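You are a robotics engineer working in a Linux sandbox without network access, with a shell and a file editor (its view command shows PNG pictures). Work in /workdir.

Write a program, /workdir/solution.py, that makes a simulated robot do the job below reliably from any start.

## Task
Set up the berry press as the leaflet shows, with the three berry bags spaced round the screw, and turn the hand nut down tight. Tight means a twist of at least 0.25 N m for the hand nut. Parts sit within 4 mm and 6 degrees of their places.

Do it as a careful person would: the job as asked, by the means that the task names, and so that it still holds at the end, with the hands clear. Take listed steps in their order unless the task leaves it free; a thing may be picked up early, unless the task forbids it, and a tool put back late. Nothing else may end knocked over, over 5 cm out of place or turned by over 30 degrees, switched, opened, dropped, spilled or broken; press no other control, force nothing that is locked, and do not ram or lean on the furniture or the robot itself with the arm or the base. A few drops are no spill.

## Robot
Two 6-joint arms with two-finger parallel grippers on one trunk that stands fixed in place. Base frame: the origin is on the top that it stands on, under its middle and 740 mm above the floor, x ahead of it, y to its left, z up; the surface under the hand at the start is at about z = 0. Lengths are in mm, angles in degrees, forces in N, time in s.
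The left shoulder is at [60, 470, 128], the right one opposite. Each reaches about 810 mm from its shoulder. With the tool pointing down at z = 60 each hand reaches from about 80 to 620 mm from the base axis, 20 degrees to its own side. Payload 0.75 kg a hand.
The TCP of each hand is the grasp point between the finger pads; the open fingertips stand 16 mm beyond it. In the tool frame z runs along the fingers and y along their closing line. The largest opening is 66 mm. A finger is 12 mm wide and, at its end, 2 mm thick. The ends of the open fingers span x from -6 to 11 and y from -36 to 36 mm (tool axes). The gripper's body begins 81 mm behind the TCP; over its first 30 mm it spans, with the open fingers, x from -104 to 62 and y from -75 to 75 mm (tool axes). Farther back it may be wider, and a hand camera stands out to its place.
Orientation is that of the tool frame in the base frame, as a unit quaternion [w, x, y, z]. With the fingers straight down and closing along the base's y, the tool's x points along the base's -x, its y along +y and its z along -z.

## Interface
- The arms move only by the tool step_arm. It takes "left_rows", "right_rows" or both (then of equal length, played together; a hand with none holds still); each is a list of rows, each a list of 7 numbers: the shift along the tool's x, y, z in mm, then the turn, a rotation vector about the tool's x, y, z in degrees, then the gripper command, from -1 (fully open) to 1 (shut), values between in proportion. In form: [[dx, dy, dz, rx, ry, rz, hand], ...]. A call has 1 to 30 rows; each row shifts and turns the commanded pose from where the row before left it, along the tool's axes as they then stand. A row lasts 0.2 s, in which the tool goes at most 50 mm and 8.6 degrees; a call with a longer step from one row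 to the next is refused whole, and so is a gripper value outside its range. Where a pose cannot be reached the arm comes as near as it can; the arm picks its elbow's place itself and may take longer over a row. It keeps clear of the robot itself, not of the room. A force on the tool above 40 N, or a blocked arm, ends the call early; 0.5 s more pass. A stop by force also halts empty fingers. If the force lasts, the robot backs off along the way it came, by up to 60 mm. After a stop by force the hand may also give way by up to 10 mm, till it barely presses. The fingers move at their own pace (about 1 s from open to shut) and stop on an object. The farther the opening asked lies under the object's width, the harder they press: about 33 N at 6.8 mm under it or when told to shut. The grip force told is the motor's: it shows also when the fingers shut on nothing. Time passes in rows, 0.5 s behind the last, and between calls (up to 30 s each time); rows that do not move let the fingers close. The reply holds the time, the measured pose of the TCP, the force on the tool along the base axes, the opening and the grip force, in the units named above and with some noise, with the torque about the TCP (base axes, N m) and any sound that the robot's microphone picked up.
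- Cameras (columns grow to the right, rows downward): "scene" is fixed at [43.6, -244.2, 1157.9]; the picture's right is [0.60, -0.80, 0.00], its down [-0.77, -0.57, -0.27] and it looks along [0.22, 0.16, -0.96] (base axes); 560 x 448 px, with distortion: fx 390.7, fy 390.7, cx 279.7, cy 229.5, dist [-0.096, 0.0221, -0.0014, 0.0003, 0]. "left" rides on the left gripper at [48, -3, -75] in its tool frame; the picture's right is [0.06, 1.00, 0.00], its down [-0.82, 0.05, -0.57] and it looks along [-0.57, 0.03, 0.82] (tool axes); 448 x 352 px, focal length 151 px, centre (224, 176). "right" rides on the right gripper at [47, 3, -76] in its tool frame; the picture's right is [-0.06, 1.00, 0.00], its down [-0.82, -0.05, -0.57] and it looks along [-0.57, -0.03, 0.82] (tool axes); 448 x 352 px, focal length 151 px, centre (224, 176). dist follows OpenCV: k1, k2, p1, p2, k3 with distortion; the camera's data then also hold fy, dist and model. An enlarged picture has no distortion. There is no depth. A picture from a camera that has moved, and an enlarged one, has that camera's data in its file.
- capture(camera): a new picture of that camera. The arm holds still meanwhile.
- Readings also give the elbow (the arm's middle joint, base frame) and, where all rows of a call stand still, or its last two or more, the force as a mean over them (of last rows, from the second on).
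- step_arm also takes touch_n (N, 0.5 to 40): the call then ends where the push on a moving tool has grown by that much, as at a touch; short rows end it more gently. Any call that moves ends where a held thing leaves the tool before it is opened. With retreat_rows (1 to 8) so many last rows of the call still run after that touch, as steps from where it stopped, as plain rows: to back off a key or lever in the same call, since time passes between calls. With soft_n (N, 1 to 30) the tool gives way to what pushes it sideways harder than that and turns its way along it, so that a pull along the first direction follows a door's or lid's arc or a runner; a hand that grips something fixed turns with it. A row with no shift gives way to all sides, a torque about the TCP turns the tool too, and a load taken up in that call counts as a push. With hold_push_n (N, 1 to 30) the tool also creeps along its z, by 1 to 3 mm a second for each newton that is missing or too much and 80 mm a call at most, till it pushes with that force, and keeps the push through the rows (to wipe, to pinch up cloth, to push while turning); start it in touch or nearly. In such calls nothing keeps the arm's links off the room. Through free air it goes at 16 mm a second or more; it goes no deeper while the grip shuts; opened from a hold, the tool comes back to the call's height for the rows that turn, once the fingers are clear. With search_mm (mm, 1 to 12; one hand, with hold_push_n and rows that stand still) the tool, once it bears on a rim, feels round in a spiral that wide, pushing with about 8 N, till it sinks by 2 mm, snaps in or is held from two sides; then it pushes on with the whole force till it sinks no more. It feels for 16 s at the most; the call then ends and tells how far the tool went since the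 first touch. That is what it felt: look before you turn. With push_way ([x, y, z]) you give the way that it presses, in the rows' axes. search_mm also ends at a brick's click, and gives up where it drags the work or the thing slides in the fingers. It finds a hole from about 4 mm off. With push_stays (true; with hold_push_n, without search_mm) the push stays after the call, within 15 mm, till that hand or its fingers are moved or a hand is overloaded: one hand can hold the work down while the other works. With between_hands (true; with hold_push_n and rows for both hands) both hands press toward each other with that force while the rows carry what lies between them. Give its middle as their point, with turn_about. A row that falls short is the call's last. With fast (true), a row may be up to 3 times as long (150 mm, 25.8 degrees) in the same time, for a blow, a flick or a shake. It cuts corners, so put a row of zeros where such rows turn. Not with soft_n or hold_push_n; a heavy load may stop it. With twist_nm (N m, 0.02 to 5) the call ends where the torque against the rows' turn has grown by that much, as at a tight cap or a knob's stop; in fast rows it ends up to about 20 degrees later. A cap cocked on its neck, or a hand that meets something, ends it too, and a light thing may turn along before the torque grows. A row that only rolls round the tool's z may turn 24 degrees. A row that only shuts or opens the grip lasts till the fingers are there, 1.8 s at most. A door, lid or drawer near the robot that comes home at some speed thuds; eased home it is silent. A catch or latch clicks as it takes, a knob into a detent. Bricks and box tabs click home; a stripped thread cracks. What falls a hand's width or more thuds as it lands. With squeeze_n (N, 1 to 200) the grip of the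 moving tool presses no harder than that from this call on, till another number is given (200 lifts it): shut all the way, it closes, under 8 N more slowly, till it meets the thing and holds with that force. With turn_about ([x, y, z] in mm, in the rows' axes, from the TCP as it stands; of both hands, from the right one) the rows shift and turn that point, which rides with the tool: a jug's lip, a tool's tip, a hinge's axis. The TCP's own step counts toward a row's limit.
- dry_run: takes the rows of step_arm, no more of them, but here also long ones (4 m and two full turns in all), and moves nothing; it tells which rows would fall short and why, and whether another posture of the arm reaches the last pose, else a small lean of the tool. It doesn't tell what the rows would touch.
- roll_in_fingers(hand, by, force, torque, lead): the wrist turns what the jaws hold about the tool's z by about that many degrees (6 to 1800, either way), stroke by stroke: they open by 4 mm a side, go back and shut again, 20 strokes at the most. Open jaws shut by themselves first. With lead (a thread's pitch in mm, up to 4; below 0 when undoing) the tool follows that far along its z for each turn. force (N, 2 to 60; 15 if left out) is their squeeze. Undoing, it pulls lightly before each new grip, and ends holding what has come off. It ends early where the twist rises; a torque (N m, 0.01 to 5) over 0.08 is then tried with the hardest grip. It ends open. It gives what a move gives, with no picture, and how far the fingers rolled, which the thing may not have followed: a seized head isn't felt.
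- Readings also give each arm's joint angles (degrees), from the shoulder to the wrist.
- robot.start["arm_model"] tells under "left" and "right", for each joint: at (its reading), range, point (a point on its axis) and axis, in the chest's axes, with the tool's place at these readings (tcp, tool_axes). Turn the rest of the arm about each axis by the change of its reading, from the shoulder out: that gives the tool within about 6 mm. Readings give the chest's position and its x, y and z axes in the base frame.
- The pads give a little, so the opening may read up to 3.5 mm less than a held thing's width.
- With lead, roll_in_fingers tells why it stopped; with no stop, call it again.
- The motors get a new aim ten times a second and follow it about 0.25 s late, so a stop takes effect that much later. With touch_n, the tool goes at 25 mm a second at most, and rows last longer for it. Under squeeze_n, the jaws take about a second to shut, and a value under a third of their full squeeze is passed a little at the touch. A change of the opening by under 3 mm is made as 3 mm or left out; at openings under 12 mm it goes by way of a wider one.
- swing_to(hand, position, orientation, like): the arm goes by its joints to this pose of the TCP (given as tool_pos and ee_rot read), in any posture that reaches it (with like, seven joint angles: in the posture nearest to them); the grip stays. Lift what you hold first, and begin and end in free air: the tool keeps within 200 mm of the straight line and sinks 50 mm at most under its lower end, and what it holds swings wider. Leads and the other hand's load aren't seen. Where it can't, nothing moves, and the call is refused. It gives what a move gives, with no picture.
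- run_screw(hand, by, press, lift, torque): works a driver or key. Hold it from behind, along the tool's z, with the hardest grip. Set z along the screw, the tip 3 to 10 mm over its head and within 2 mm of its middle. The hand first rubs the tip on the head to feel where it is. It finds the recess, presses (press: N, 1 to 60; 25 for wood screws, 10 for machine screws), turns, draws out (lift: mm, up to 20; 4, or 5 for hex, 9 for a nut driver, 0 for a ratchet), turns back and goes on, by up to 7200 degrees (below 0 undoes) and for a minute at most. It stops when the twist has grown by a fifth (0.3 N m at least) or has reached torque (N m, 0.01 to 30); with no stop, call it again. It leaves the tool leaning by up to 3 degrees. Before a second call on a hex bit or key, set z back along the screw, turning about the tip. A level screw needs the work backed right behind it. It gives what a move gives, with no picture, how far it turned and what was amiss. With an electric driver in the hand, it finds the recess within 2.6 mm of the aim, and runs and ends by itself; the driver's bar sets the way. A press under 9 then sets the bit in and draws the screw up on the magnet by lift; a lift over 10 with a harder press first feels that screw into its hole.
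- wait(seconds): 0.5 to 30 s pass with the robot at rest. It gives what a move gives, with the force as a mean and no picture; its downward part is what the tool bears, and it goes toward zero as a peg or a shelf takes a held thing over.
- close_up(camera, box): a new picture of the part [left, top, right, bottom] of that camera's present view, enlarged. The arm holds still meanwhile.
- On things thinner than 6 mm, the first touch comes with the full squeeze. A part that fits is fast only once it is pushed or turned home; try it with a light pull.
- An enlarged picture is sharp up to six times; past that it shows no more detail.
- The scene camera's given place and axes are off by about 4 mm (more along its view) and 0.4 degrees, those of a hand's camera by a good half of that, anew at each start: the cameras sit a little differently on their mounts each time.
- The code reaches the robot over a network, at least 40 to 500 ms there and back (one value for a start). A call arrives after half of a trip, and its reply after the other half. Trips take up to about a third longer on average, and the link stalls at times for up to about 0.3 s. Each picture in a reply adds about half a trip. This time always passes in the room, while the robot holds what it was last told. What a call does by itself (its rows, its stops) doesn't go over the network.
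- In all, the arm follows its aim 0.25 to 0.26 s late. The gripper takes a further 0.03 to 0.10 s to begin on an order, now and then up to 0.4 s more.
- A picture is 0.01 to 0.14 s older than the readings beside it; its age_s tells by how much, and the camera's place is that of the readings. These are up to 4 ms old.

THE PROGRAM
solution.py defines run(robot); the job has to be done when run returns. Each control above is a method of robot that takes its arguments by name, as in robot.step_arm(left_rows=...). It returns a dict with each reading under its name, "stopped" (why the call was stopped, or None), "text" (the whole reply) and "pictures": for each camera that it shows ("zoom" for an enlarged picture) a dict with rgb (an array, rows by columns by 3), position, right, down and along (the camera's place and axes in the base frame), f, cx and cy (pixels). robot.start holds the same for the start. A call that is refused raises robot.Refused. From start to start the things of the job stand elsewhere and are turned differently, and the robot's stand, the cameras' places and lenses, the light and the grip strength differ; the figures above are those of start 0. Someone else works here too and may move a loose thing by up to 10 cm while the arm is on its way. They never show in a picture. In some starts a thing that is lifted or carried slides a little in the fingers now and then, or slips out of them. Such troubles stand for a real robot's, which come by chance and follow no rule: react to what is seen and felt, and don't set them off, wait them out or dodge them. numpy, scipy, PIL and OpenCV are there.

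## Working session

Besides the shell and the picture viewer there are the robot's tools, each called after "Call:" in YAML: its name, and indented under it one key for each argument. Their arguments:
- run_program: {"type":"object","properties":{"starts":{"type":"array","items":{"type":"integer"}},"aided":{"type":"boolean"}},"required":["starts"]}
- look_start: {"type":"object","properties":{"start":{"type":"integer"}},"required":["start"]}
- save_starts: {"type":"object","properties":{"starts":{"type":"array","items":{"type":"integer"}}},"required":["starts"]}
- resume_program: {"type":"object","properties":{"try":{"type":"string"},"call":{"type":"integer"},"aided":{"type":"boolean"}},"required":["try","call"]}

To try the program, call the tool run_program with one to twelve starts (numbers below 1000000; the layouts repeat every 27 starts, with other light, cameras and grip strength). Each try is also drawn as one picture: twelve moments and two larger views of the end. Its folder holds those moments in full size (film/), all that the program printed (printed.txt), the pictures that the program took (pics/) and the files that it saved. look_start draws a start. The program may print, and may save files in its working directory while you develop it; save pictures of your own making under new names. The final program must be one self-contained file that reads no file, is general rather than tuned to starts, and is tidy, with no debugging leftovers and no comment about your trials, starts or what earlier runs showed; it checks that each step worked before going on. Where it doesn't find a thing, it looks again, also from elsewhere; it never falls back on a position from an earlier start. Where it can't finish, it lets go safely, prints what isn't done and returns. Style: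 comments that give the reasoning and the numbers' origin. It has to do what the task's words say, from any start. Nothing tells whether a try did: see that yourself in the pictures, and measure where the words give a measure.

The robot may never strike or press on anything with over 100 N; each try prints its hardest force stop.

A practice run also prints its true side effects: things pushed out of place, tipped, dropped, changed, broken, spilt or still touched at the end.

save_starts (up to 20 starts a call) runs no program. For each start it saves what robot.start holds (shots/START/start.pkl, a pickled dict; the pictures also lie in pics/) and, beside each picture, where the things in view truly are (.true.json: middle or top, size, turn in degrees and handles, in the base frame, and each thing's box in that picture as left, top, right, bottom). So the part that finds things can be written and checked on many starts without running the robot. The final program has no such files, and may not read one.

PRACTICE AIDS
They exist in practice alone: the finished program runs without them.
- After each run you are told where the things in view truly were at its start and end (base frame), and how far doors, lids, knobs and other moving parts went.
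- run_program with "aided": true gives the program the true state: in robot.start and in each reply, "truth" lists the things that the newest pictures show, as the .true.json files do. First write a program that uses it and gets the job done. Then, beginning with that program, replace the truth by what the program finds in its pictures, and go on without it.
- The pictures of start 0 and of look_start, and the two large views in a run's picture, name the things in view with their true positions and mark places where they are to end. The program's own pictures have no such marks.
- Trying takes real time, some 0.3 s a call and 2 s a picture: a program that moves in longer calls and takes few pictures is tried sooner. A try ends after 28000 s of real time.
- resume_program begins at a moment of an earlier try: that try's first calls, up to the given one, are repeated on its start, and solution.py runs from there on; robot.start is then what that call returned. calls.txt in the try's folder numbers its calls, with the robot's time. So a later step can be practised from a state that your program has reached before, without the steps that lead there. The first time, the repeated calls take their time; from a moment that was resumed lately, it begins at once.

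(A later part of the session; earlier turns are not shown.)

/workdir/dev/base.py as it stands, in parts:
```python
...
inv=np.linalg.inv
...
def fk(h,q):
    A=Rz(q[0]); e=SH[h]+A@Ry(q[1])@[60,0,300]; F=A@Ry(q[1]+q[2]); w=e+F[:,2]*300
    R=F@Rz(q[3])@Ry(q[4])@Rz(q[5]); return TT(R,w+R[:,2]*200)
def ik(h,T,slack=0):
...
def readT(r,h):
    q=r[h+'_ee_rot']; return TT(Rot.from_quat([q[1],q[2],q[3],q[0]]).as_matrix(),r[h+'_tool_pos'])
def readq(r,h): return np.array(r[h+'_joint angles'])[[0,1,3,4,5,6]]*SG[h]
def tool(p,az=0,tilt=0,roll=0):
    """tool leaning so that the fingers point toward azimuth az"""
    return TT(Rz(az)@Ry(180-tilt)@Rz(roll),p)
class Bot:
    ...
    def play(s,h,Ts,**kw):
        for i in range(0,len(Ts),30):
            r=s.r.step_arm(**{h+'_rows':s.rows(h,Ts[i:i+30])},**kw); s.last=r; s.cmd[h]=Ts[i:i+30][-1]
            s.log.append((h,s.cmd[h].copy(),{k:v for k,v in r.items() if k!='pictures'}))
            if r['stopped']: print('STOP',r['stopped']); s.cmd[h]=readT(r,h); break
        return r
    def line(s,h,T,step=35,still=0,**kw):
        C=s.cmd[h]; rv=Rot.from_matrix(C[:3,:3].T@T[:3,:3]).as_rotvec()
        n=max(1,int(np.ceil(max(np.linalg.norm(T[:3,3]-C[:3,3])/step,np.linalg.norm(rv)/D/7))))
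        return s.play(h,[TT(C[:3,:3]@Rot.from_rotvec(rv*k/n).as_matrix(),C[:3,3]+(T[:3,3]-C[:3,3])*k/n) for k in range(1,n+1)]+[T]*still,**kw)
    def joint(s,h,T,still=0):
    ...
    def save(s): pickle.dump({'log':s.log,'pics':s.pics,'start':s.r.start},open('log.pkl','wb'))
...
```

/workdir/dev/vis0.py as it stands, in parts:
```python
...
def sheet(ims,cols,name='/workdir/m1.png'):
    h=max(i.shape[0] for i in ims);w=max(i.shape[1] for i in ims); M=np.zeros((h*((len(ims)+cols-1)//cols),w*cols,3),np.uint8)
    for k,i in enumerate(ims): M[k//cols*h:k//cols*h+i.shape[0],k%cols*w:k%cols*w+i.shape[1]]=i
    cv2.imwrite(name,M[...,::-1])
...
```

View /workdir/m1.png

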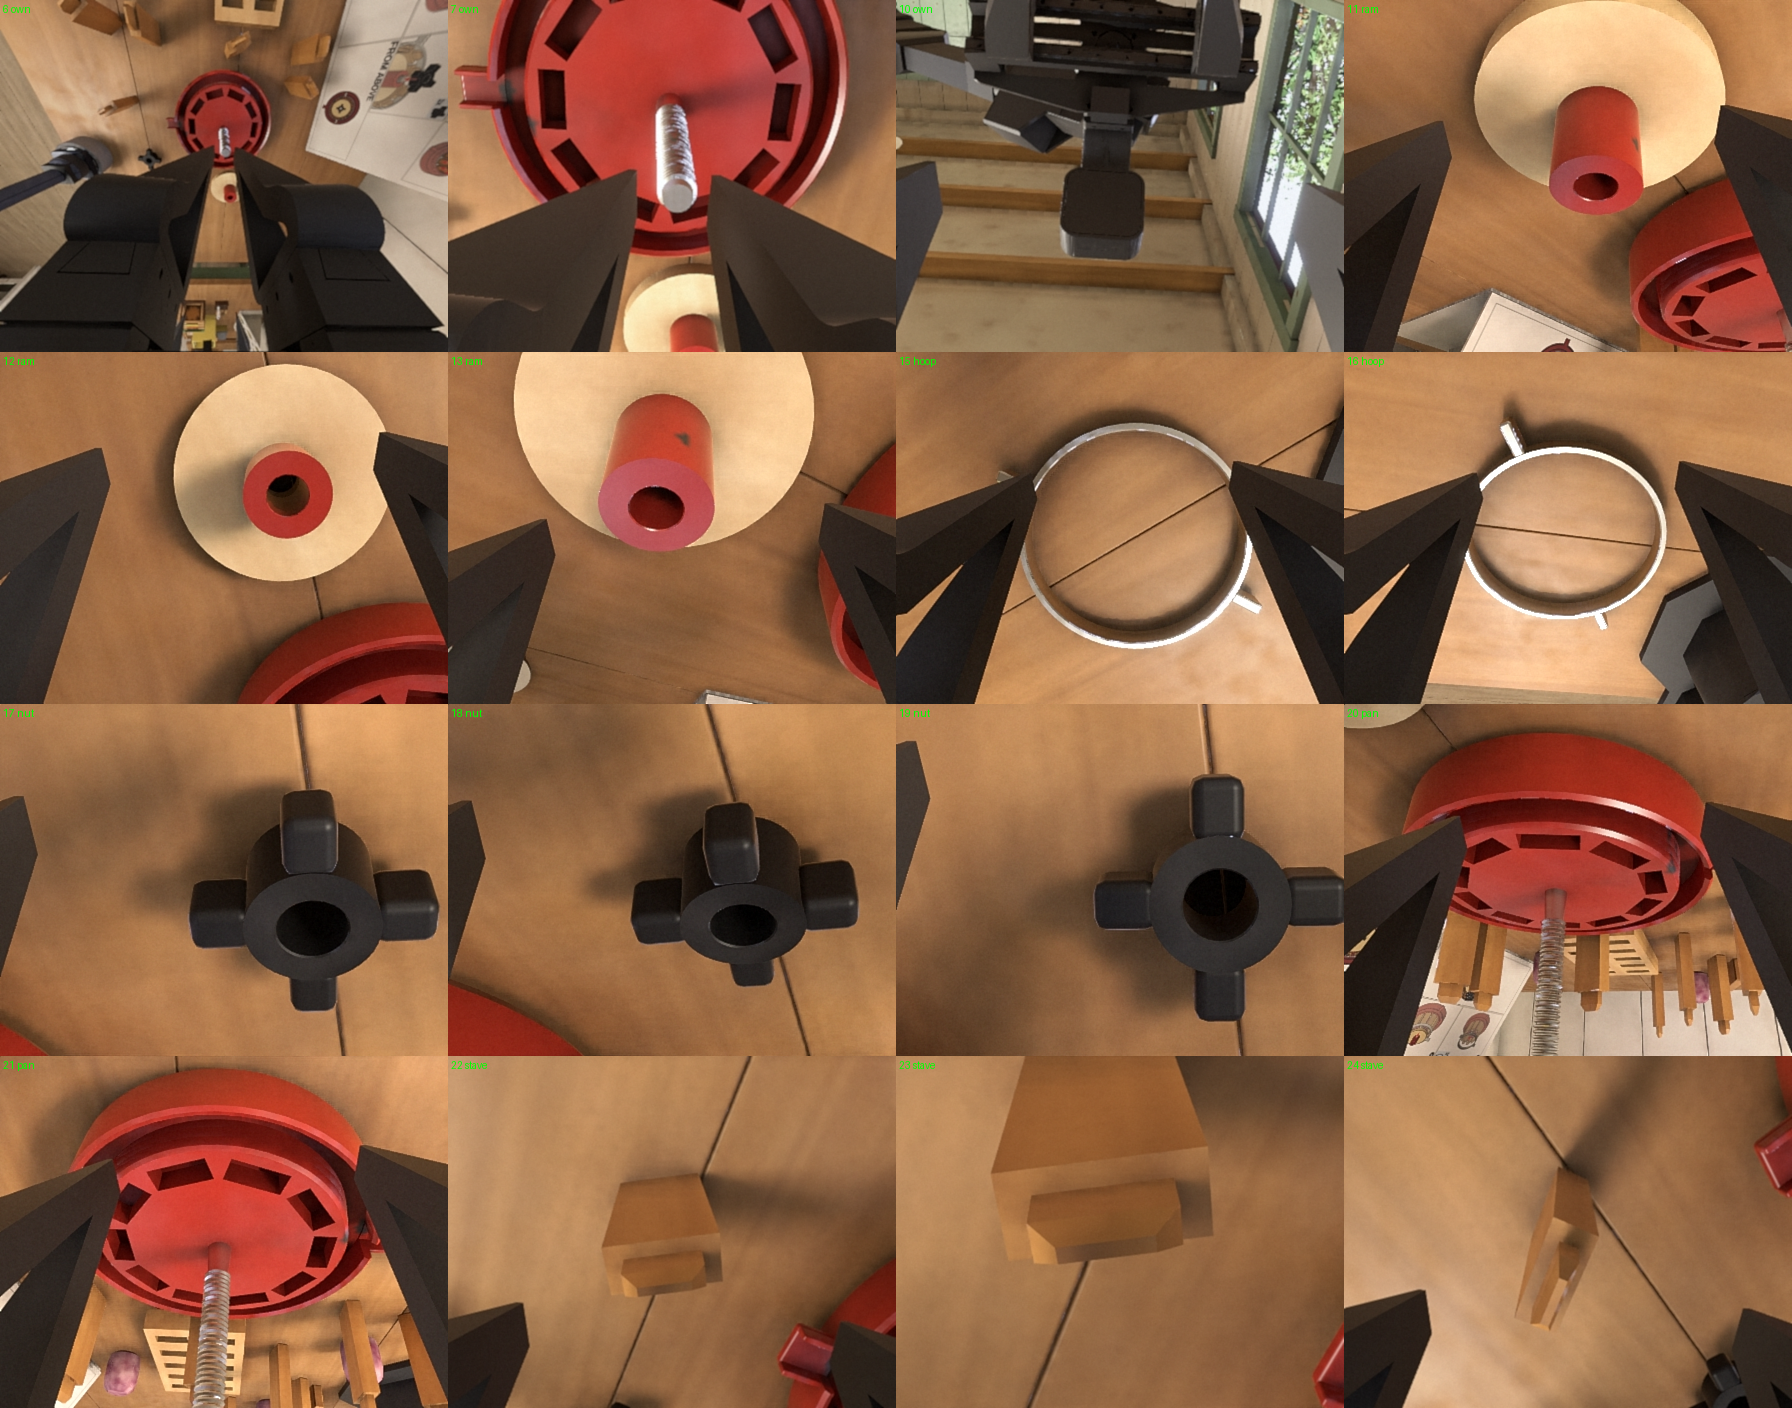

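```bash
cd /workdir; python3 -c "
import pickle,numpy as np
np.set_printoptions(precision=2,suppress=True,linewidth=170)
for s in list(range(20))+list(range(27,47)):
    d=pickle.load(open(f'shots/{s}/start.pkl','rb')); p=d['pictures']['scene']
    P=np.array(p['position']);a=np.array(p['along'])
    print(s,P,(P-a*P[2]/a[2])[:2],p['f'],p['rgb'].shape, np.round(d['left_tool_pos']))
print({k:v for k,v in d.items() if k not in('pictures','text')})
L=pickle.load(open('runs/007_start12/log.pkl','rb'))
for i in (32,22):
    print({k:v for k,v in L['pics'][i].items() if k not in('rgb','read')})
print({k:v for k,v in L['start']['pictures']['scene'].items() if k!='rgb'})
print(L['log'][3][2])
"
```

```text
0 [  43.6 -244.2 1157.9] [306.25 -49.41] 390.7 (448, 560, 3) [325. 142. 226.]
1 [ -52.4 -297.  1150.4] [317.24  76.05] 477.5 (448, 560, 3) [346. 283. 291.]
2 [  34.2   20.6 1105.3] [302.28  27.65] 398.9 (448, 560, 3) [303. 290. 292.]
3 [ 108.   338.5 1125.3] [283.61 196.52] 477.9 (448, 560, 3) [320. 366. 254.]
4 [  69.3  169.5 1102.3] [281.65 123.88] 448.1 (448, 560, 3) [282. 215. 305.]
5 [  37.7 -321.5 1139.2] [312.25  18.94] 440.8 (448, 560, 3) [311. 281. 328.]
6 [ -89.6 -227.5 1092.5] [270.88  70.7 ] 459.7 (448, 560, 3) [329. 259. 227.]
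7 [   0.1 -170.9 1112.2] [264.65 -11.85] 427.6 (448, 560, 3) [325. 264. 280.]
8 [  -2.6 -336.8 1122.4] [205.7  78.1] 468.2 (448, 560, 3) [328. 317. 258.]
9 [  59.8    8.2 1176.4] [357.67 104.25] 424.3 (448, 560, 3) [268. 322. 336.]
10 [  55.9 -367.3 1078.8] [282.12  32.95] 452.6 (448, 560, 3) [340. 100. 226.]
11 [  66.9 -195.6 1119.6] [317.17  34.08] 374.9 (448, 560, 3) [292. 200. 287.]
12 [  23.   148.9 1152.1] [252.27  86.32] 426.4 (448, 560, 3) [348. 441. 335.]
13 [-147.9 -119.1 1433. ] [347.22  55.81] 514.7 (448, 560, 3) [314. 373. 318.]
14 [  91.   223.1 1105. ] [310.49 -51.  ] 429.6 (448, 560, 3) [342.  93. 260.]
15 [  -9.5   49.2 1109.4] [172.94  82.61] 343.2 (448, 560, 3) [325. 415. 330.]
16 [ -42.1  120.  1110.1] [333.25 122.81] 481.6 (448, 560, 3) [284. 308. 351.]
17 [ -21.9 -284.4 1171.5] [238.88 -12.05] 414.3 (448, 560, 3) [315. 163. 247.]
18 [  88.5  -20.9 1149.2] [200.66  10.17] 390.0 (448, 560, 3) [362. 423. 295.]
19 [  80.3  117.  1143.9] [262.38 120.47] 391.8 (448, 560, 3) [321. 150. 227.]
27 [  85.9 -227.2 1171.1] [304.01 -50.4 ] 382.1 (448, 560, 3) [307. 178. 286.]
28 [  -7.2  117.8 1205.3] [274.19  90.81] 378.4 (448, 560, 3) [325. 263. 227.]
29 [-127.3 -259.8 1395.7] [308.86  69.19] 552.2 (448, 560, 3) [309. 337. 340.]
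30 [ -37.1   27.5 1129.8] [324.    45.53] 402.3 (448, 560, 3) [320. 399. 322.]
31 [ 109.9 -212.2 1095.8] [281.53 112.81] 360.5 (448, 560, 3) [308. 284. 304.]
32 [  50.2  -36.5 1199.6] [251.92 -13.38] 418.3 (448, 560, 3) [308. 284. 318.]
33 [-149.5    4.9 1098.3] [234.82  67.24] 432.6 (448, 560, 3) [347. 234. 250.]
34 [ -62.4   59.5 1098.9] [252.22  39.26] 499.6 (448, 560, 3) [410. 279. 227.]
35 [-169.6   31.1 1151.7] [195.05  12.86] 433.3 (448, 560, 3) [368. 288. 228.]
36 [ -44.1 -721.4  824.1] [354.51 113.6 ] 459.1 (448, 560, 3) [340. 347. 281.]
37 [   0.2 -122.9 1104.5] [304.48  24.97] 460.1 (448, 560, 3) [331. 127. 265.]
38 [   -0.  -1235.7   692.6] [366.43  59.29] 552.2 (448, 560, 3) [285. 210. 322.]
39 [  80.   -14.  1167.6] [311.33  30.67] 389.6 (448, 560, 3) [341. 495. 256.]
40 [  34.8  101.4 1133.4] [245.36  40.79] 400.5 (448, 560, 3) [384. 446. 300.]
41 [  44.8  178.2 1111.3] [293.98 -34.03] 393.7 (448, 560, 3) [344.  87. 251.]
42 [-127.   -68.6 1065.7] [264.85  -8.22] 422.4 (448, 560, 3) [348. 460. 285.]
43 [-196.  -625.3 1248.8] [329.52  45.51] 552.2 (448, 560, 3) [275. 316. 324.]
44 [ -76.1   47.1 1152.8] [175.85 -34.87] 421.9 (448, 560, 3) [288. 207. 283.]
45 [  64.8 -185.9 1121.6] [212.25  79.25] 339.3 (448, 560, 3) [317. 340. 249.]
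46 [  39.8  -47.9 1154.1] [279.04   1.41] 459.4 (448, 560, 3) [316. 161. 254.]
{'stopped': None, 'time_s': 0.0, 'left_tool_pos': [315.5, 161.3, 254.3], 'left_ee_rot': [-0.004, 0.0, 1.0, 0.004], 'left_wrist_force': [-0.5, -0.2, 0.3], 'left_wrist_torque': [0.0, 0.01, 0.01], 'left_finger_gap': 66.0, 'left_finger_force': 0.0, 'left_joint angles': [50.3, 9.0, 0.0, 73.6, 0.0, 98.1, 50.3], 'left_elbow': [127.0, 389.0, 414.9], 'right_tool_pos': [338.2, -105.9, 261.3], 'right_ee_rot': [-0.004, 0.0, 1.0, -0.005], 'right_wrist_force': [0.1, 0.4, -0.3], 'right_wrist_torque': [-0.01, -0.03, -0.01], 'right_finger_gap': 66.0, 'right_finger_force': 0.0, 'right_joint angles': [52.6, 23.0, 0.0, 51.5, 0.0, 106.3, 52.6], 'right_elbow': [164.0, -333.1, 380.9], 'chest position': [-0.0, -0.0, 127.8], 'chest axes': [[1.0, -0.0004, 0.0], [0.0004, 1.0, 0.0], [0.0, 0.0, 1.0]], 'arm_model': {'left': {'at': [50.34, 8.95, 0.0, 73.6, 0.03, 98.15, 50.28], 'range': [[-175.0, 175.0], [-104.0, 70.0], [0.0, 0.0], [2.0, 178.0], [-175.0, 175.0], [-105.0, 126.0], [-175.0, 175.0]], 'point': [[60.0, 470.0, -48.0], [60.0, 470.0, 0.0], [60.0, 470.0, 0.0], [127.3, 388.8, 287.1], [253.9, 236.1, 313.0], [317.2, 159.8, 326.0], [316.3, 160.7, 221.2]], 'axis': [[0.0, 0.0, -1.0], [0.7699, 0.6382, 0.0], [0.0, 0.0, 0.0], [0.7699, 0.6382, 0.0], [-0.6328, 0.7634, -0.1296], [0.7699, 0.6381, -0.0005], [0.0082, -0.0092, 0.9999]], 'slides': [False, False, False, False, False, False, False], 'tcp': [315.6, 161.6, 126.3], 'tool_axes': [[-1.0, 0.0004, 0.0074], [0.0005, 1.0, 0.0092], [-0.0074, 0.0092, -0.9999]]}, 'right': {'at': [52.59, 23.0, 0.0, 51.5, 0.05, 106.28, 52.56], 'range': [[-175.0, 175.0], [-104.0, 70.0], [0.0, 0.0], [2.0, 178.0], [-175.0, 175.0], [-105.0, 126.0], [-175.0, 175.0]], 'point': [[60.0, -470.0, -48.0], [60.0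, -470.0, 0.0], [60.0, -470.0, 0.0], [164.5, -333.3, 252.9], [281.6, -180.2, 306.4], [340.1, -103.7, 333.1], [339.2, -104.8, 228.4]], 'axis': [[0.0, 0.0, 1.0], [-0.7944, 0.6075, 0.0], [0.0, 0.0, 0.0], [-0.7944, 0.6075, 0.0], [0.5854, 0.7655, 0.2672], [-0.7945, 0.6073, 0.0008], [-0.0089, -0.0103, -0.9999]], 'slides': [False, False, False, False, False, False, False], 'tcp': [338.4, -105.8, 133.4], 'tool_axes': [[-1.0, 0.0, 0.0081], [-0.0001, 0.9999, -0.0103], [-0.0081, -0.0103, -0.9999]]}}}
{'position': array([  23. ,  148.9, 1152.1]), 'right': array([-0.26, -0.96,  0.  ]), 'down': array([-0.94,  0.26, -0.2 ]), 'along': array([ 0.19, -0.05, -0.98]), 'f': 2466.9, 'cx': 1205.1, 'cy': -112.8, 'age_s': 0.083, 'cam': 'scene', 'tag': 'lying'}
{'position': array([120.3, 177.4, 226.6]), 'right': array([0.92, 0.4 , 0.01]), 'down': array([ 0.32, -0.75,  0.58]), 'along': array([ 0.24, -0.52, -0.82]), 'f': 483.2, 'cx': 233.6, 'cy': 352.0, 'age_s': 0.047, 'cam': 'left', 'tag': 'stave'}
{'position': array([  23. ,  148.9, 1152.1]), 'right': array([-0.26, -0.96,  0.  ]), 'down': array([-0.94,  0.26, -0.2 ]), 'along': array([ 0.19, -0.05, -0.98]), 'f': 426.4, 'cx': 279.7, 'cy': 229.5, 'fy': 426.4, 'dist': array([-0.1 ,  0.02, -0.  ,  0.  ,  0.  ]), 'model': 'radial', 'age_s': 0.08}
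{'stopped': None, 'text': "time_s: 12.2\nleft_tool_pos: [330.3, 150.1, 299.8]\nleft_ee_rot: [-0.003, 1.0, 0.003, 0.003]\nleft_wrist_force: [-0.3, 2.4, 0.5]\nleft_mean force: [-1.48, 2.44, -0.3]\nleft_wrist_torque: [0.13, 0.1, -0.05]\nleft_finger_gap: 66.0\nleft_finger_force: 0.1\nleft_joint angles: [50.0, 15.0, 0.0, 56.1, -0.5, 108.9, -129.8]\nleft_elbow: [146.9, 366.0, 401.7]\nright_tool_pos: [327.5, -81.0, 328.6]\nright_ee_rot: [-0.351, 0.617, -0.613, -0.347]\nright_wrist_force: [-5.7, -4.7, -2.2]\nright_mean force: [-5.66, -4.46, -2.42]\nright_wrist_torque: [-0.16, 0.03, 0.18]\nright_finger_gap: 66.0\nright_finger_force: 0.1\nright_joint angles: [39.2, -2.9, 0.0, 92.9, 52.4, 57.0, -67.8]\nright_elbow: [94.2, -442.0, 431.0]\nleft joints allow a turn about the tool's z of: [40.0, -300.0]\nchest position: [-0.0, 0.0, 128.1]\nchest axes: [[1.0, 0.0, 0.0], [0.0, 1.0, 0.0], [0.0, 0.0, 1.0]]", 'time_s': 12.2, 'left_tool_pos': [330.3, 150.1, 299.8], 'left_ee_rot': [-0.003, 1.0, 0.003, 0.003], 'left_wrist_force': [-0.3, 2.4, 0.5], 'left_mean force': [-1.48, 2.44, -0.3], 'left_wrist_torque': [0.13, 0.1, -0.05], 'left_finger_gap': 66.0, 'left_finger_force': 0.1, 'left_joint angles': [50.0, 15.0, 0.0, 56.1, -0.5, 108.9, -129.8], 'left_elbow': [146.9, 366.0, 401.7], 'right_tool_pos': [327.5, -81.0, 328.6], 'right_ee_rot': [-0.351, 0.617, -0.613, -0.347], 'right_wrist_force': [-5.7, -4.7, -2.2], 'right_mean force': [-5.66, -4.46, -2.42], 'right_wrist_torque': [-0.16, 0.03, 0.18], 'right_finger_gap': 66.0, 'right_finger_force': 0.1, 'right_joint angles': [39.2, -2.9, 0.0, 92.9, 52.4, 57.0, -67.8], 'right_elbow': [94.2, -442.0, 431.0], "left joints allow a turn about the tool's z of": [40.0, -300.0], 'chest position': [-0.0, 0.0, 128.1], 'chest axes': [[1.0, 0.0, 0.0], [0.0, 1.0, 0.0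], [0.0, 0.0, 1.0]], 'truth': [{'name': 'press pan', 'centre': [330.0, 100.0, 85.0], 'size': [208.0, 228.0, 170.0], 'yaw': -90.0, 'tilt': 0, 'foot_top_z': [0.0, 170.0]}, {'name': 'drain plate', 'centre': [626.0, -150.0, 10.0], 'size': [114.0, 111.0, 20.0], 'yaw': -173.0, 'tilt': 0, 'foot_top_z': [0.0, 20.0]}, {'name': 'berry bag', 'centre': [473.0, 402.0, 25.0], 'size': [43.0, 42.0, 50.0], 'yaw': -11.0, 'tilt': 0, 'foot_top_z': [0.0, 50.0]}, {'name': 'berry bag', 'centre': [265.0, 574.0, 25.0], 'size': [43.0, 42.0, 50.0], 'yaw': 58.0, 'tilt': 0, 'foot_top_z': [0.0, 50.0]}, {'name': 'berry bag', 'centre': [182.0, 325.0, 25.0], 'size': [43.0, 42.0, 50.0], 'yaw': -131.0, 'tilt': 0, 'foot_top_z': [0.0, 50.0]}, {'name': 'stave', 'centre': [473.0, 237.0, 54.0], 'size': [14.0, 33.0, 108.0], 'yaw': 10.0, 'tilt': 0, 'foot_top_z': [0.0, 108.0]}, {'name': 'stave', 'centre': [331.0, 571.0, 54.0], 'size': [14.0, 33.0, 108.0], 'yaw': 161.0, 'tilt': 0, 'foot_top_z': [0.0, 108.0]}, {'name': 'stave', 'centre': [210.0, 249.0, 54.0], 'size': [14.0, 33.0, 108.0], 'yaw': 0.0, 'tilt': 0, 'foot_top_z': [0.0, 108.0]}, {'name': 'stave', 'centre': [231.0, 469.0, 54.0], 'size': [14.0, 33.0, 108.0], 'yaw': 155.0, 'tilt': 0, 'foot_top_z': [0.0, 108.0]}, {'name': 'stave', 'centre': [140.0, 256.0, 54.0], 'size': [14.0, 33.0, 108.0], 'yaw': 123.0, 'tilt': 0, 'foot_top_z': [0.0, 108.0]}, {'name': 'stave', 'centre': [271.0, 358.0, 54.0], 'size': [14.0, 33.0, 108.0], 'yaw': 166.0, 'tilt': 0, 'foot_top_z': [0.0, 108.0]}, {'name': 'stave', 'centre': [139.0, 134.0, 54.0], 'size': [14.0, 33.0, 108.0], 'yaw': 119.0, 'tilt': 0, 'foot_top_z': [0.0, 108.0]}, {'name': 'stave', 'centre': [353.0, 235.0, 54.0], 'size': [14.0, 33.0, 108.0], 'yaw': -64.0, 'tilt': 0, 'foot_top_z': [0.0, 108.0]}, {'name': 'stave', 'centre':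 [209.0, 534.0, 17.0], 'size': [14.0, 33.0, 108.0], 'yaw': -10.0, 'tilt': 90, 'foot_top_z': [0.0, 33.0]}, {'name': 'stave', 'centre': [478.0, 186.0, 54.0], 'size': [14.0, 33.0, 108.0], 'yaw': 47.0, 'tilt': 0, 'foot_top_z': [0.0, 108.0]}, {'name': 'hoop', 'centre': [152.0, -269.0, 8.0], 'size': [196.0, 152.0, 16.0], 'yaw': 31.0, 'tilt': 0, 'foot_top_z': [0.0, 16.0]}]}
```

```bash
cd /workdir/dev; cat > m_creep.py <<'E'
from vis0 import *
np.set_printoptions(precision=2,suppress=True,linewidth=170)
L=pickle.load(open('../runs/009_start6/log.pkl','rb')); lg=L['log']
for i in range(2,70):
    h,C,r=lg[i]; h0,C0,r0=lg[i-1]
    if h!=h0: continue
    qc=ik(h,C,99);q=ik(h,readT(r,h),99);qc0=ik(h,C0,99);q0=ik(h,readT(r0,h),99)
    print(i,'dt %.1f'%(r['time_s']-r0['time_s']),'dcmd',qc-qc0,'dq',q-q0,'lag',qc-q)
out,log,start=pickle.load(open('cal6.pkl','rb'))
X=np.array([(inv(readT(o['read'],o['h']))@o['Tread']) for o in out if o['h']=='left'])
print(X[:,:3,3].mean(0),X[:,:3,3].std(0),abs(X[:,:3,3]-X[:,:3,3].mean(0)).max(0))
print(np.array(start['arm_model']['left']['at']), L['start']['pictures']['left']['right'].tolist(),L['start']['pictures']['left']['position'].tolist())
E
python3 m_creep.py
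```

```text
2 dt 1.2 dcmd [ 0.14  0.33  0.13 -0.52  0.36  0.18] dq [ 0.19 -0.11  0.1  -0.45  0.37  0.6 ] lag [-0.12 -0.46 -0.56  0.01  0.32 -0.25]
3 dt 1.6 dcmd [0. 0. 0. 0. 0. 0.] dq [ 0.01  0.02 -0.08  0.    0.06  0.01] lag [-0.13 -0.48 -0.48  0.01  0.27 -0.26]
4 dt 1.2 dcmd [ 0.44  0.04  0.16  0.55  0.18 -0.92] dq [ 0.27  0.06 -0.06  0.6   0.39 -1.1 ] lag [ 0.05 -0.51 -0.26 -0.04  0.06 -0.07]
5 dt 1.2 dcmd [-0.77 -0.13 -0.28 -0.15 -0.86  0.63] dq [-0.59 -0.04  0.03 -0.12 -0.85  0.48] lag [-0.14 -0.59 -0.57 -0.06  0.05  0.08]
6 dt 0.8 dcmd [-0.5   3.    2.5  -6.66 -4.41 -0.33] dq [-0.6   2.4   2.02 -6.15 -4.26 -0.44] lag [-0.04  0.01 -0.09 -0.58 -0.1   0.18]
7 dt 1.2 dcmd [ 1.22 -2.69  2.78  4.    3.78  5.54] dq [ 0.85 -0.94  2.67  3.27  3.09  5.09] lag [ 0.34 -1.75  0.02  0.15  0.58  0.63]
8 dt 1.6 dcmd [0. 0. 0. 0. 0. 0.] dq [ 0.03 -0.01  0.05 -0.02  0.07  0.03] lag [ 0.31 -1.74 -0.03  0.17  0.52  0.6 ]
9 dt 1.4 dcmd [-0.27 -0.75 -5.95  2.85  0.99 -5.6 ] dq [-0.17 -0.87 -5.04  2.91  1.18 -5.19] lag [ 0.21 -1.62 -0.95  0.11  0.33  0.2 ]
10 dt 1.2 dcmd [-0.34 -0.74  0.56  0.03 -0.01 -0.02] dq [-0.41 -0.84 -0.07  0.3   0.28 -0.11] lag [ 0.28 -1.52 -0.32 -0.16  0.05  0.3 ]
11 dt 1.2 dcmd [ 0.43  1.07 -0.23  0.2  -0.24  0.86] dq [ 0.23 -0.04  0.06  0.26 -0.07  0.74] lag [ 0.48 -0.4  -0.61 -0.22 -0.12  0.42]
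12 dt 1.2 dcmd [ 0.01 -0.14 -0.17 -0.42  0.22 -0.24] dq [ 0.11 -0.04 -0.1  -0.22  0.08  0.08] lag [ 0.38 -0.5  -0.69 -0.42  0.03  0.09]
13 dt 1.7 dcmd [0. 0. 0. 0. 0. 0.] dq [-0.    0.04 -0.14  0.    0.1  -0.  ] lag [ 0.39 -0.54 -0.55 -0.42 -0.07  0.1 ]
14 dt 0.8 dcmd [-3.13  0.51 -0.67  0.71  1.88 -4.23] dq [-2.71  0.1  -0.4   0.25  1.63 -4.12] lag [-0.04 -0.13 -0.82  0.05  0.18 -0.02]
15 dt 1.2 dcmd [ 3.99 -0.8   0.36  0.16 -1.65  5.02] dq [ 3.76 -0.09 -0.12  0.27 -0.75  4.78] lag [ 0.2  -0.84 -0.34 -0.06 -0.71  0.23]
16 dt 1.2 dcmd [-4.93  0.02 -0.3   1.19  0.23 -4.97] dq [-4.67  0.17 -0.27  1.09 -0.04 -4.6 ] lag [-0.06 -0.98 -0.38  0.04 -0.44 -0.15]
17 dt 0.8 dcmd [ 5.91  1.97 -0.49 -1.94  0.63  5.25] dq [ 5.47  0.79  0.26 -1.73 -0.24  4.94] lag [ 0.38  0.21 -1.12 -0.18  0.43  0.16]
18 dt 1.6 dcmd [0. 0. 0. 0. 0. 0.] dq [ 0.28  0.14 -0.14 -0.25  0.06  0.1 ] lag [ 0.1   0.06 -0.98  0.07  0.37  0.06]
19 dt 0.9 dcmd [-1.57 -1.94  0.95  2.64 -6.74 -1.52] dq [-1.58 -0.21 -0.06  2.88 -6.07 -1.46] lag [ 0.11 -1.67  0.04 -0.17 -0.3   0.  ]
20 dt 0.8 dcmd [-1.21  0.37  0.39 -2.29  5.58  0.61] dq [-1.05 -0.09  0.23 -2.2   4.85  0.42] lag [-0.06 -1.21  0.19 -0.26  0.43  0.2 ]
21 dt 1.0 dcmd [ 1.53 -2.32 -3.53  4.04 -0.23 -1.99] dq [ 1.3  -1.78 -2.71  3.57  0.46 -1.49] lag [ 0.17 -1.75 -0.62  0.21 -0.26 -0.3 ]
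22 dt 1.1 dcmd [-1.15  3.04  3.82 -4.37 -0.44  2.19] dq [-0.81  1.31  3.04 -3.9  -0.43  1.43] lag [-0.18 -0.02  0.16 -0.26 -0.27  0.46]
23 dt 1.6 dcmd [0. 0. 0. 0. 0. 0.] dq [-0.11  0.08  0.19 -0.03 -0.16  0.14] lag [-0.06 -0.1  -0.03 -0.23 -0.11  0.32]
24 dt 0.8 dcmd [ 0.46 -0.24 -0.64 -1.    0.96  0.55] dq [ 0.3  -0.06  0.04 -1.07  0.44  0.62] lag [ 0.09 -0.29 -0.72 -0.16  0.41  0.25]
25 dt 1.2 dcmd [-3.39  0.86 -1.49 -0.28 -1.12  0.31] dq [-2.78  0.85 -1.65 -0.43 -0.28  0.75] lag [-0.52 -0.28 -0.56 -0.01 -0.43 -0.18]
26 dt 0.8 dcmd [ 3.4  -1.65  1.26  0.95 -0.08 -1.32] dq [ 3.07 -0.25  0.48  0.62 -0.28 -0.79] lag [-0.19 -1.68  0.22  0.32 -0.23 -0.72]
27 dt 1.2 dcmd [-3.01  3.82  0.71  0.19  2.23 -1.06] dq [-2.8   2.32  0.89  0.51  1.47 -1.45] lag [-0.4  -0.18  0.04 -0.    0.54 -0.33]
28 dt 1.6 dcmd [0. 0. 0. 0. 0. 0.] dq [ 0.    0.01  0.07 -0.03  0.03 -0.  ] lag [-0.41 -0.19 -0.03  0.03  0.51 -0.33]
29 dt 1.2 dcmd [ 3.8  -2.94 -2.77  2.22 -2.75 -1.59] dq [ 3.33 -1.3  -2.18  2.11 -1.91 -1.64] lag [ 0.06 -1.83 -0.62  0.14 -0.34 -0.28]
30 dt 2.1 dcmd [-22.23  36.16 -35.27   0.74  -6.82 -18.27] dq [-21.78  34.34 -34.84   0.9   -6.62 -18.17] lag [-0.39 -0.01 -1.05 -0.02 -0.54 -0.38]
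31 dt 0.8 dcmd [ 0.  0.  0. -0.  0.  0.] dq [-0.24  0.43 -0.54 -0.01 -0.2  -0.35] lag [-0.15 -0.44 -0.51 -0.01 -0.33 -0.02]
32 dt 1.4 dcmd [ 5.34 -2.25 -0.98  4.07 -2.94  0.4 ] dq [ 5.21 -0.43 -0.28  3.94 -3.31  0.34] lag [-0.02 -2.26 -1.2   0.12  0.04  0.03]
33 dt 1.6 dcmd [0. 0. 0. 0. 0. 0.] dq [ 0.07 -0.13  0.04 -0.21 -0.04  0.06] lag [-0.09 -2.13 -1.24  0.32  0.08 -0.03]
34 dt 1.0 dcmd [-5.34  4.5   0.38 -5.64  3.52  1.35] dq [-5.24  2.18 -0.34 -4.97  3.04  1.18] lag [-0.19  0.18 -0.52 -0.35  0.56  0.15]
35 dt 1.4 dcmd [ 4.94 -1.73 -0.89  1.26 -0.76 -1.48] dq [ 4.6  -0.1  -0.68  0.86 -0.06 -1.24] lag [ 0.14 -1.44 -0.73  0.04 -0.14 -0.09]
36 dt 1.0 dcmd [-4.5  -4.7   3.56 -1.12 -2.75  1.32] dq [-4.15 -3.67  2.7  -0.96 -2.63  0.85] lag [-0.2  -2.47  0.13 -0.13 -0.26  0.39]
37 dt 1.2 dcmd [-0.24  4.24 -2.45  2.59  3.29 -2.05] dq [-0.24  2.03 -1.36  2.35  2.65 -1.69] lag [-0.2  -0.25 -0.96  0.11  0.38  0.03]
38 dt 1.7 dcmd [0. 0. 0. 0. 0. 0.] dq [-0.02  0.08 -0.19 -0.01  0.11  0.1 ] lag [-0.18 -0.33 -0.78  0.12  0.27 -0.07]
39 dt 0.8 dcmd [ 0.02 -3.95  0.79 -2.3   2.71  2.86] dq [-0.17 -1.76  0.02 -1.96  2.79  2.54] lag [ 0.   -2.53 -0.01 -0.22  0.19  0.25]
40 dt 1.2 dcmd [-0.2   3.24  0.02  1.21 -2.85 -2.83] dq [ 0.07  0.84  0.15  0.75 -2.35 -2.34] lag [-0.27 -0.13 -0.13  0.24 -0.3  -0.23]
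41 dt 1.2 dcmd [ 5.03 -2.01  0.49 -1.75 -0.28 -2.74] dq [ 4.57 -0.26  1.23 -1.37 -0.89 -2.72] lag [ 0.19 -1.88 -0.87 -0.14  0.31 -0.26]
42 dt 1.4 dcmd [-6.02  2.37 -0.43  1.04 -0.18  2.6 ] dq [-5.64  0.51 -0.38  1.11  0.12  2.3 ] lag [-0.18 -0.03 -0.92 -0.22  0.01  0.04]
43 dt 1.6 dcmd [0. 0. 0. 0. 0. 0.] dq [-0.01  0.04 -0.05  0.    0.01 -0.01] lag [-0.17 -0.07 -0.88 -0.22  0.    0.05]
44 dt 1.2 dcmd [-1.96 -0.8  -1.02 -0.19  0.38 -0.17] dq [-1.99  0.07 -0.74 -0.02 -0.01  0.03] lag [-0.14 -0.94 -1.16 -0.39  0.4  -0.15]
45 dt 0.8 dcmd [ 2.8   1.04  0.25  0.62 -0.65  0.94] dq [ 2.42  0.06  0.25  0.36 -0.21  0.47] lag [ 0.24  0.04 -1.16 -0.13 -0.04  0.32]
46 dt 0.8 dcmd [-1.74  0.95  1.27 -0.79 -4.54  0.84] dq [-1.22  1.28  0.08 -0.81 -3.95  1.25] lag [-0.28 -0.28  0.03 -0.11 -0.64 -0.08]
47 dt 1.2 dcmd [-1.67  1.03 -2.76 -1.82  5.29 -1.5 ] dq [-1.84  1.06 -1.69 -1.68  4.37 -1.39] lag [-0.11 -0.31 -1.04 -0.25  0.28 -0.19]
48 dt 1.6 dcmd [0. 0. 0. 0. 0. 0.] dq [-0.02  0.14 -0.24  0.    0.11 -0.02] lag [-0.09 -0.45 -0.8  -0.25  0.17 -0.17]
49 dt 1.2 dcmd [-0.48  2.6   0.25 -1.03  1.31 -0.44] dq [-0.33  2.51 -0.12 -0.92  1.23 -0.59] lag [-0.24 -0.35 -0.43 -0.36  0.25 -0.02]
50 dt 1.0 dcmd [ 3.88 -4.55  1.6   3.55 -1.28  0.7 ] dq [ 3.87 -2.12  0.88  2.99 -0.53  0.84] lag [-0.23 -2.79  0.29  0.19 -0.5  -0.16]
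51 dt 1.2 dcmd [ 0.21  0.47 -0.33 -0.56  0.35 -1.57] dq [ 0.1  -0.15  0.19 -0.3  -0.28 -1.27] lag [-0.12 -2.16 -0.22 -0.07  0.14 -0.46]
52 dt 0.8 dcmd [-0.04 -1.81  0.26  0.81  0.28  0.85] dq [ 0.01 -1.29 -0.28  0.63  0.48  0.61] lag [-0.16 -2.68  0.32  0.11 -0.07 -0.22]
53 dt 1.8 dcmd [0. 0. 0. 0. 0. 0.] dq [ 0.02 -0.1   0.12 -0.   -0.02  0.02] lag [-0.18 -2.58  0.2   0.11 -0.04 -0.24]
54 dt 1.2 dcmd [ 0.79 -4.78  7.72 -1.69 -2.72  3.07] dq [ 0.75 -5.29  8.42 -1.64 -3.05  3.08] lag [-0.13 -2.08 -0.5   0.06  0.28 -0.25]
55 dt 1.2 dcmd [-2.61  6.77 -6.89  1.3   1.54 -1.67] dq [-2.65  4.84 -6.4   1.35  1.53 -1.77] lag [-0.09 -0.15 -1.    0.01  0.29 -0.15]
56 dt 0.8 dcmd [ 1.95 -0.55 -1.13 -0.11  0.19 -0.84] dq [ 1.65 -0.16 -1.32  0.04  0.55 -0.63] lag [ 0.21 -0.53 -0.8  -0.14 -0.07 -0.35]
57 dt 0.8 dcmd [ 0.18  1.88  0.61  1.21 -1.87  2.02] dq [ 0.3   1.34  0.13  0.96 -1.86  1.42] lag [ 0.09  0.01 -0.32  0.11 -0.08  0.25]
58 dt 1.6 dcmd [0. 0. 0. 0. 0. 0.] dq [-0.02  0.17 -0.06  0.19  0.02 -0.01] lag [ 0.11 -0.16 -0.27 -0.08 -0.1   0.26]
59 dt 1.2 dcmd [-1.13 -3.44 -0.73 -1.86  0.2  -1.32] dq [-0.91 -1.28 -0.24 -1.88  0.24 -0.73] lag [-0.12 -2.32 -0.76 -0.05 -0.13 -0.34]
60 dt 2.2 dcmd [ 12.26 -54.36  63.81  -1.62   3.78  10.87] dq [ 12.15 -55.59  62.45  -1.67   3.41  10.43] lag [-0.01 -1.09  0.6  -0.01  0.24  0.11]
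61 dt 0.8 dcmd [0. 0. 0. 0. 0. 0.] dq [ 0.02 -0.23  0.46  0.06  0.17  0.13] lag [-0.03 -0.86  0.14 -0.07  0.06 -0.02]
62 dt 0.9 dcmd [ 0.58  0.    0.13  0.38 -0.12  0.57] dq [ 0.57 -0.07  0.22 -0.04 -0.05  0.71] lag [-0.02 -0.79  0.04  0.35 -0.01 -0.16]
63 dt 1.6 dcmd [0. 0. 0. 0. 0. 0.] dq [-0.16  0.04  0.13  0.46 -0.08 -0.14] lag [ 0.13 -0.84 -0.08 -0.11  0.07 -0.02]
64 dt 0.8 dcmd [-1.38 -0.37 -0.24 -1.78  0.09 -2.24] dq [-1.22 -0.17 -0.11 -1.52 -0.05 -2.4 ] lag [-0.03 -1.03 -0.22 -0.38  0.21  0.14]
65 dt 1.2 dcmd [ 0.78  0.11 -0.25  1.25 -0.05  1.25] dq [ 0.47 -0.2   0.09  0.93  0.06  1.01] lag [ 0.28 -0.72 -0.55 -0.06  0.1   0.38]
66 dt 1.2 dcmd [-0.15 -0.26  1.3   1.29  0.11  0.89] dq [ 0.28 -0.02  0.52  1.    0.08  1.29] lag [-0.15 -0.97  0.23  0.23  0.12 -0.02]
67 dt 0.7 dcmd [ 0.44  0.51 -0.75 -0.5  -0.93 -0.37] dq [ 0.11  0.01 -0.03 -0.01 -0.24 -0.15] lag [ 0.18 -0.46 -0.49 -0.26 -0.57 -0.24]
68 dt 1.6 dcmd [0. 0. 0. 0. 0. 0.] dq [-0.05  0.04 -0.11  0.05 -0.04 -0.15] lag [ 0.23 -0.51 -0.38 -0.3  -0.53 -0.09]
69 dt 0.8 dcmd [ 1.23 -3.27 -1.43 -0.13  2.45  0.08] dq [ 1.63 -2.56 -1.   -0.28  1.66  0.05] lag [-0.18 -1.22 -0.82 -0.16  0.25 -0.06]
[ 47.08  -2.75 -75.87] [0.33 0.44 0.29] [0.77 1.25 0.93]
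[38.12 -3.04  0.   93.76  0.02 89.85 37.99] [-0.0584, 0.9983, 0.0053] [282.4, 256.3, 303.4]
```

```bash
cd /workdir; cat > solution.py <<'E'
import sys; sys.path.insert(0,'/workdir/dev')
from base import *
def run(robot):
    b=Bot(robot); h='left'
    b.joint('right',tool((300,-480,280),0,0,0))
    T=tool((340,60,260),-50,10,0); q=Rot.from_matrix(T[:3,:3]).as_quat()
    b.joint(h,T)
    r=robot.swing_to(hand=h,position=list(T[:3,3]),orientation=[q[3],*q[:3]]); b.cmd[h]=T; b.last=r
    for i in range(12):
        r=robot.wait(seconds=0.5); b.log.append((h,T,{k:v for k,v in r.items() if k!='pictures'}))
    for i in range(8): b.play(h,[T])
    q0=ik(h,T)
    for j,st in ((0,0.1),(1,0.3),(2,0.15),(4,0.15)):
        for k in list(range(1,13))+list(range(11,-13,-1))+list(range(-11,1)):
            q=q0.copy(); q[j]+=k*st; b.play(h,[fk(h,q)])
    b.save()
E
```

```text
(no output)
```

Call:
run_program:
  starts: [6]
  aided: true

```text
start 6: the program ran to its end; ended at 182 s after 215 calls; force stops 0; side effects: none; picture: runs/010_start6/film.png
truly, at the start (base frame, mm): press pan middle [330.0, 0.0, 85.0], turned -90.0 degrees; drain plate middle [505.0, -362.0, 10.0], turned 75.0 degrees; berry bag middle [216.0, 210.0, 25.0], turned 86.0 degrees; berry bag middle [274.0, 334.0, 25.0], turned 9.0 degrees; berry bag middle [72.0, 72.0, 25.0], turned 156.0 degrees; stave middle [221.0, 150.0, 54.0], turned -123.0 degrees; stave middle [440.0, 418.0, 54.0], turned -153.0 degrees; stave middle [269.0, 391.0, 54.0], turned 108.0 degrees; stave middle [167.0, 348.0, 54.0], turned -135.0 degrees; stave middle [336.0, 466.0, 54.0], turned -116.0 degrees; stave middle [490.0, 273.0, 54.0], turned -99.0 degrees; stave middle [482.0, 157.0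, 54.0], turned -93.0 degrees; stave middle [489.0, 232.0, 54.0], turned -97.0 degrees; stave middle [265.0, 465.0, 54.0], turned 76.0 degrees; hoop middle [255.0, -385.0, 8.0], turned -113.0 degrees; ram middle [435.0, -178.0, 28.0], turned -93.0 degrees
truly, at the end (base frame, mm): press pan middle [330.0, 0.0, 85.0], turned -90.0 degrees; drain plate middle [505.0, -362.0, 10.0], turned 75.0 degrees; berry bag middle [216.0, 210.0, 25.0], turned 86.0 degrees; berry bag middle [274.0, 334.0, 25.0], turned 9.0 degrees; berry bag middle [72.0, 72.0, 25.0], turned 156.0 degrees; stave middle [221.0, 150.0, 54.0], turned -123.0 degrees; stave middle [483.0, 39.0, 54.0], turned 98.0 degrees; stave middle [440.0, 418.0, 54.0], turned -153.0 degrees; stave middle [269.0, 391.0, 54.0], turned 108.0 degrees; stave middle [167.0, 348.0, 54.0], turned -135.0 degrees; stave middle [336.0, 466.0, 54.0], turned -116.0 degrees; stave middle [490.0, 273.0, 54.0], turned -99.0 degrees; stave middle [482.0, 157.0, 54.0], turned -93.0 degrees; stave middle [489.0, 232.0, 54.0], turned -97.0 degrees; stave middle [265.0, 465.0, 54.0], turned 76.0 degrees; hoop middle [255.0, -385.0, 8.0], turned -113.0 degrees
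```

```bash
cd /workdir/dev; cat > plot.py <<'E'
import numpy as np, cv2
def panel(series,title,w=560,h=330,pts=True):
    im=np.full((h,w,3),255,np.uint8); A=np.vstack([np.c_[x,y] for x,y in series]); lo,hi=A.min(0),A.max(0); hi=np.where(hi-lo<1e-9,lo+1,hi)
    f=lambda x,y:np.c_[50+(np.asarray(x)-lo[0])/(hi[0]-lo[0])*(w-60),h-22-(np.asarray(y)-lo[1])/(hi[1]-lo[1])*(h-44)].astype(np.int32)
    for t in np.linspace(0,1,5):
        v=lo+(hi-lo)*t; p=f([v[0]],[v[1]])[0]; cv2.line(im,(50,int(p[1])),(w,int(p[1])),(225,)*3); cv2.line(im,(int(p[0]),20),(int(p[0]),h-20),(225,)*3)
        cv2.putText(im,'%.2f'%v[1],(0,int(p[1])+4),0,0.38,(0,0,0)); cv2.putText(im,'%.2f'%v[0],(int(p[0])-25,h-5),0,0.38,(0,0,0))
    for (x,y),c in zip(series,[(220,0,0),(0,150,0),(0,0,230),(200,130,0),(160,0,160),(0,150,150)]*5):
        P=f(x,y); cv2.polylines(im,[P],False,c,1,cv2.LINE_AA)
        if pts:
            for p in P: cv2.circle(im,tuple(map(int,p)),2,c,-1)
    cv2.putText(im,title,(55,14),0,0.5,(0,0,0)); return im
E
cat > m_hyst.py <<'E'
from vis0 import *; from plot import *
L=pickle.load(open('../runs/010_start6/log.pkl','rb')); lg=[l for l in L['log'] if l[0]=='left'][-212:]; h='left'
qc=np.array([ik(h,l[1],99) for l in lg]); q=np.array([ik(h,readT(l[2],h),99) for l in lg]); qj=np.array([readq(l[2],h) for l in lg]); t=np.array([l[2]['time_s'] for l in lg]); p=np.array([l[2]['left_tool_pos'] for l in lg])
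q0=qc[0]; ims=[panel([(t[:20],p[:20,k]-p[0,k]) for k in range(3)],'rest xyz'),panel([(t,q[:,k]-qc[:,k]) for k in (0,3,5)],'q-cmd 1,4,6')]
for n,j in enumerate((0,1,2,4)):
    s=slice(19+48*n,20+48*(n+1)); ims.append(panel([(qc[s,j]-q0[j],q[s,j]-q0[j]),(qc[s,j]-q0[j],qj[s,j]-q0[j])],'joint %d'%(j+1)))
sheet(ims,3)
E
python3 m_hyst.py
```

```text
(no output)
```

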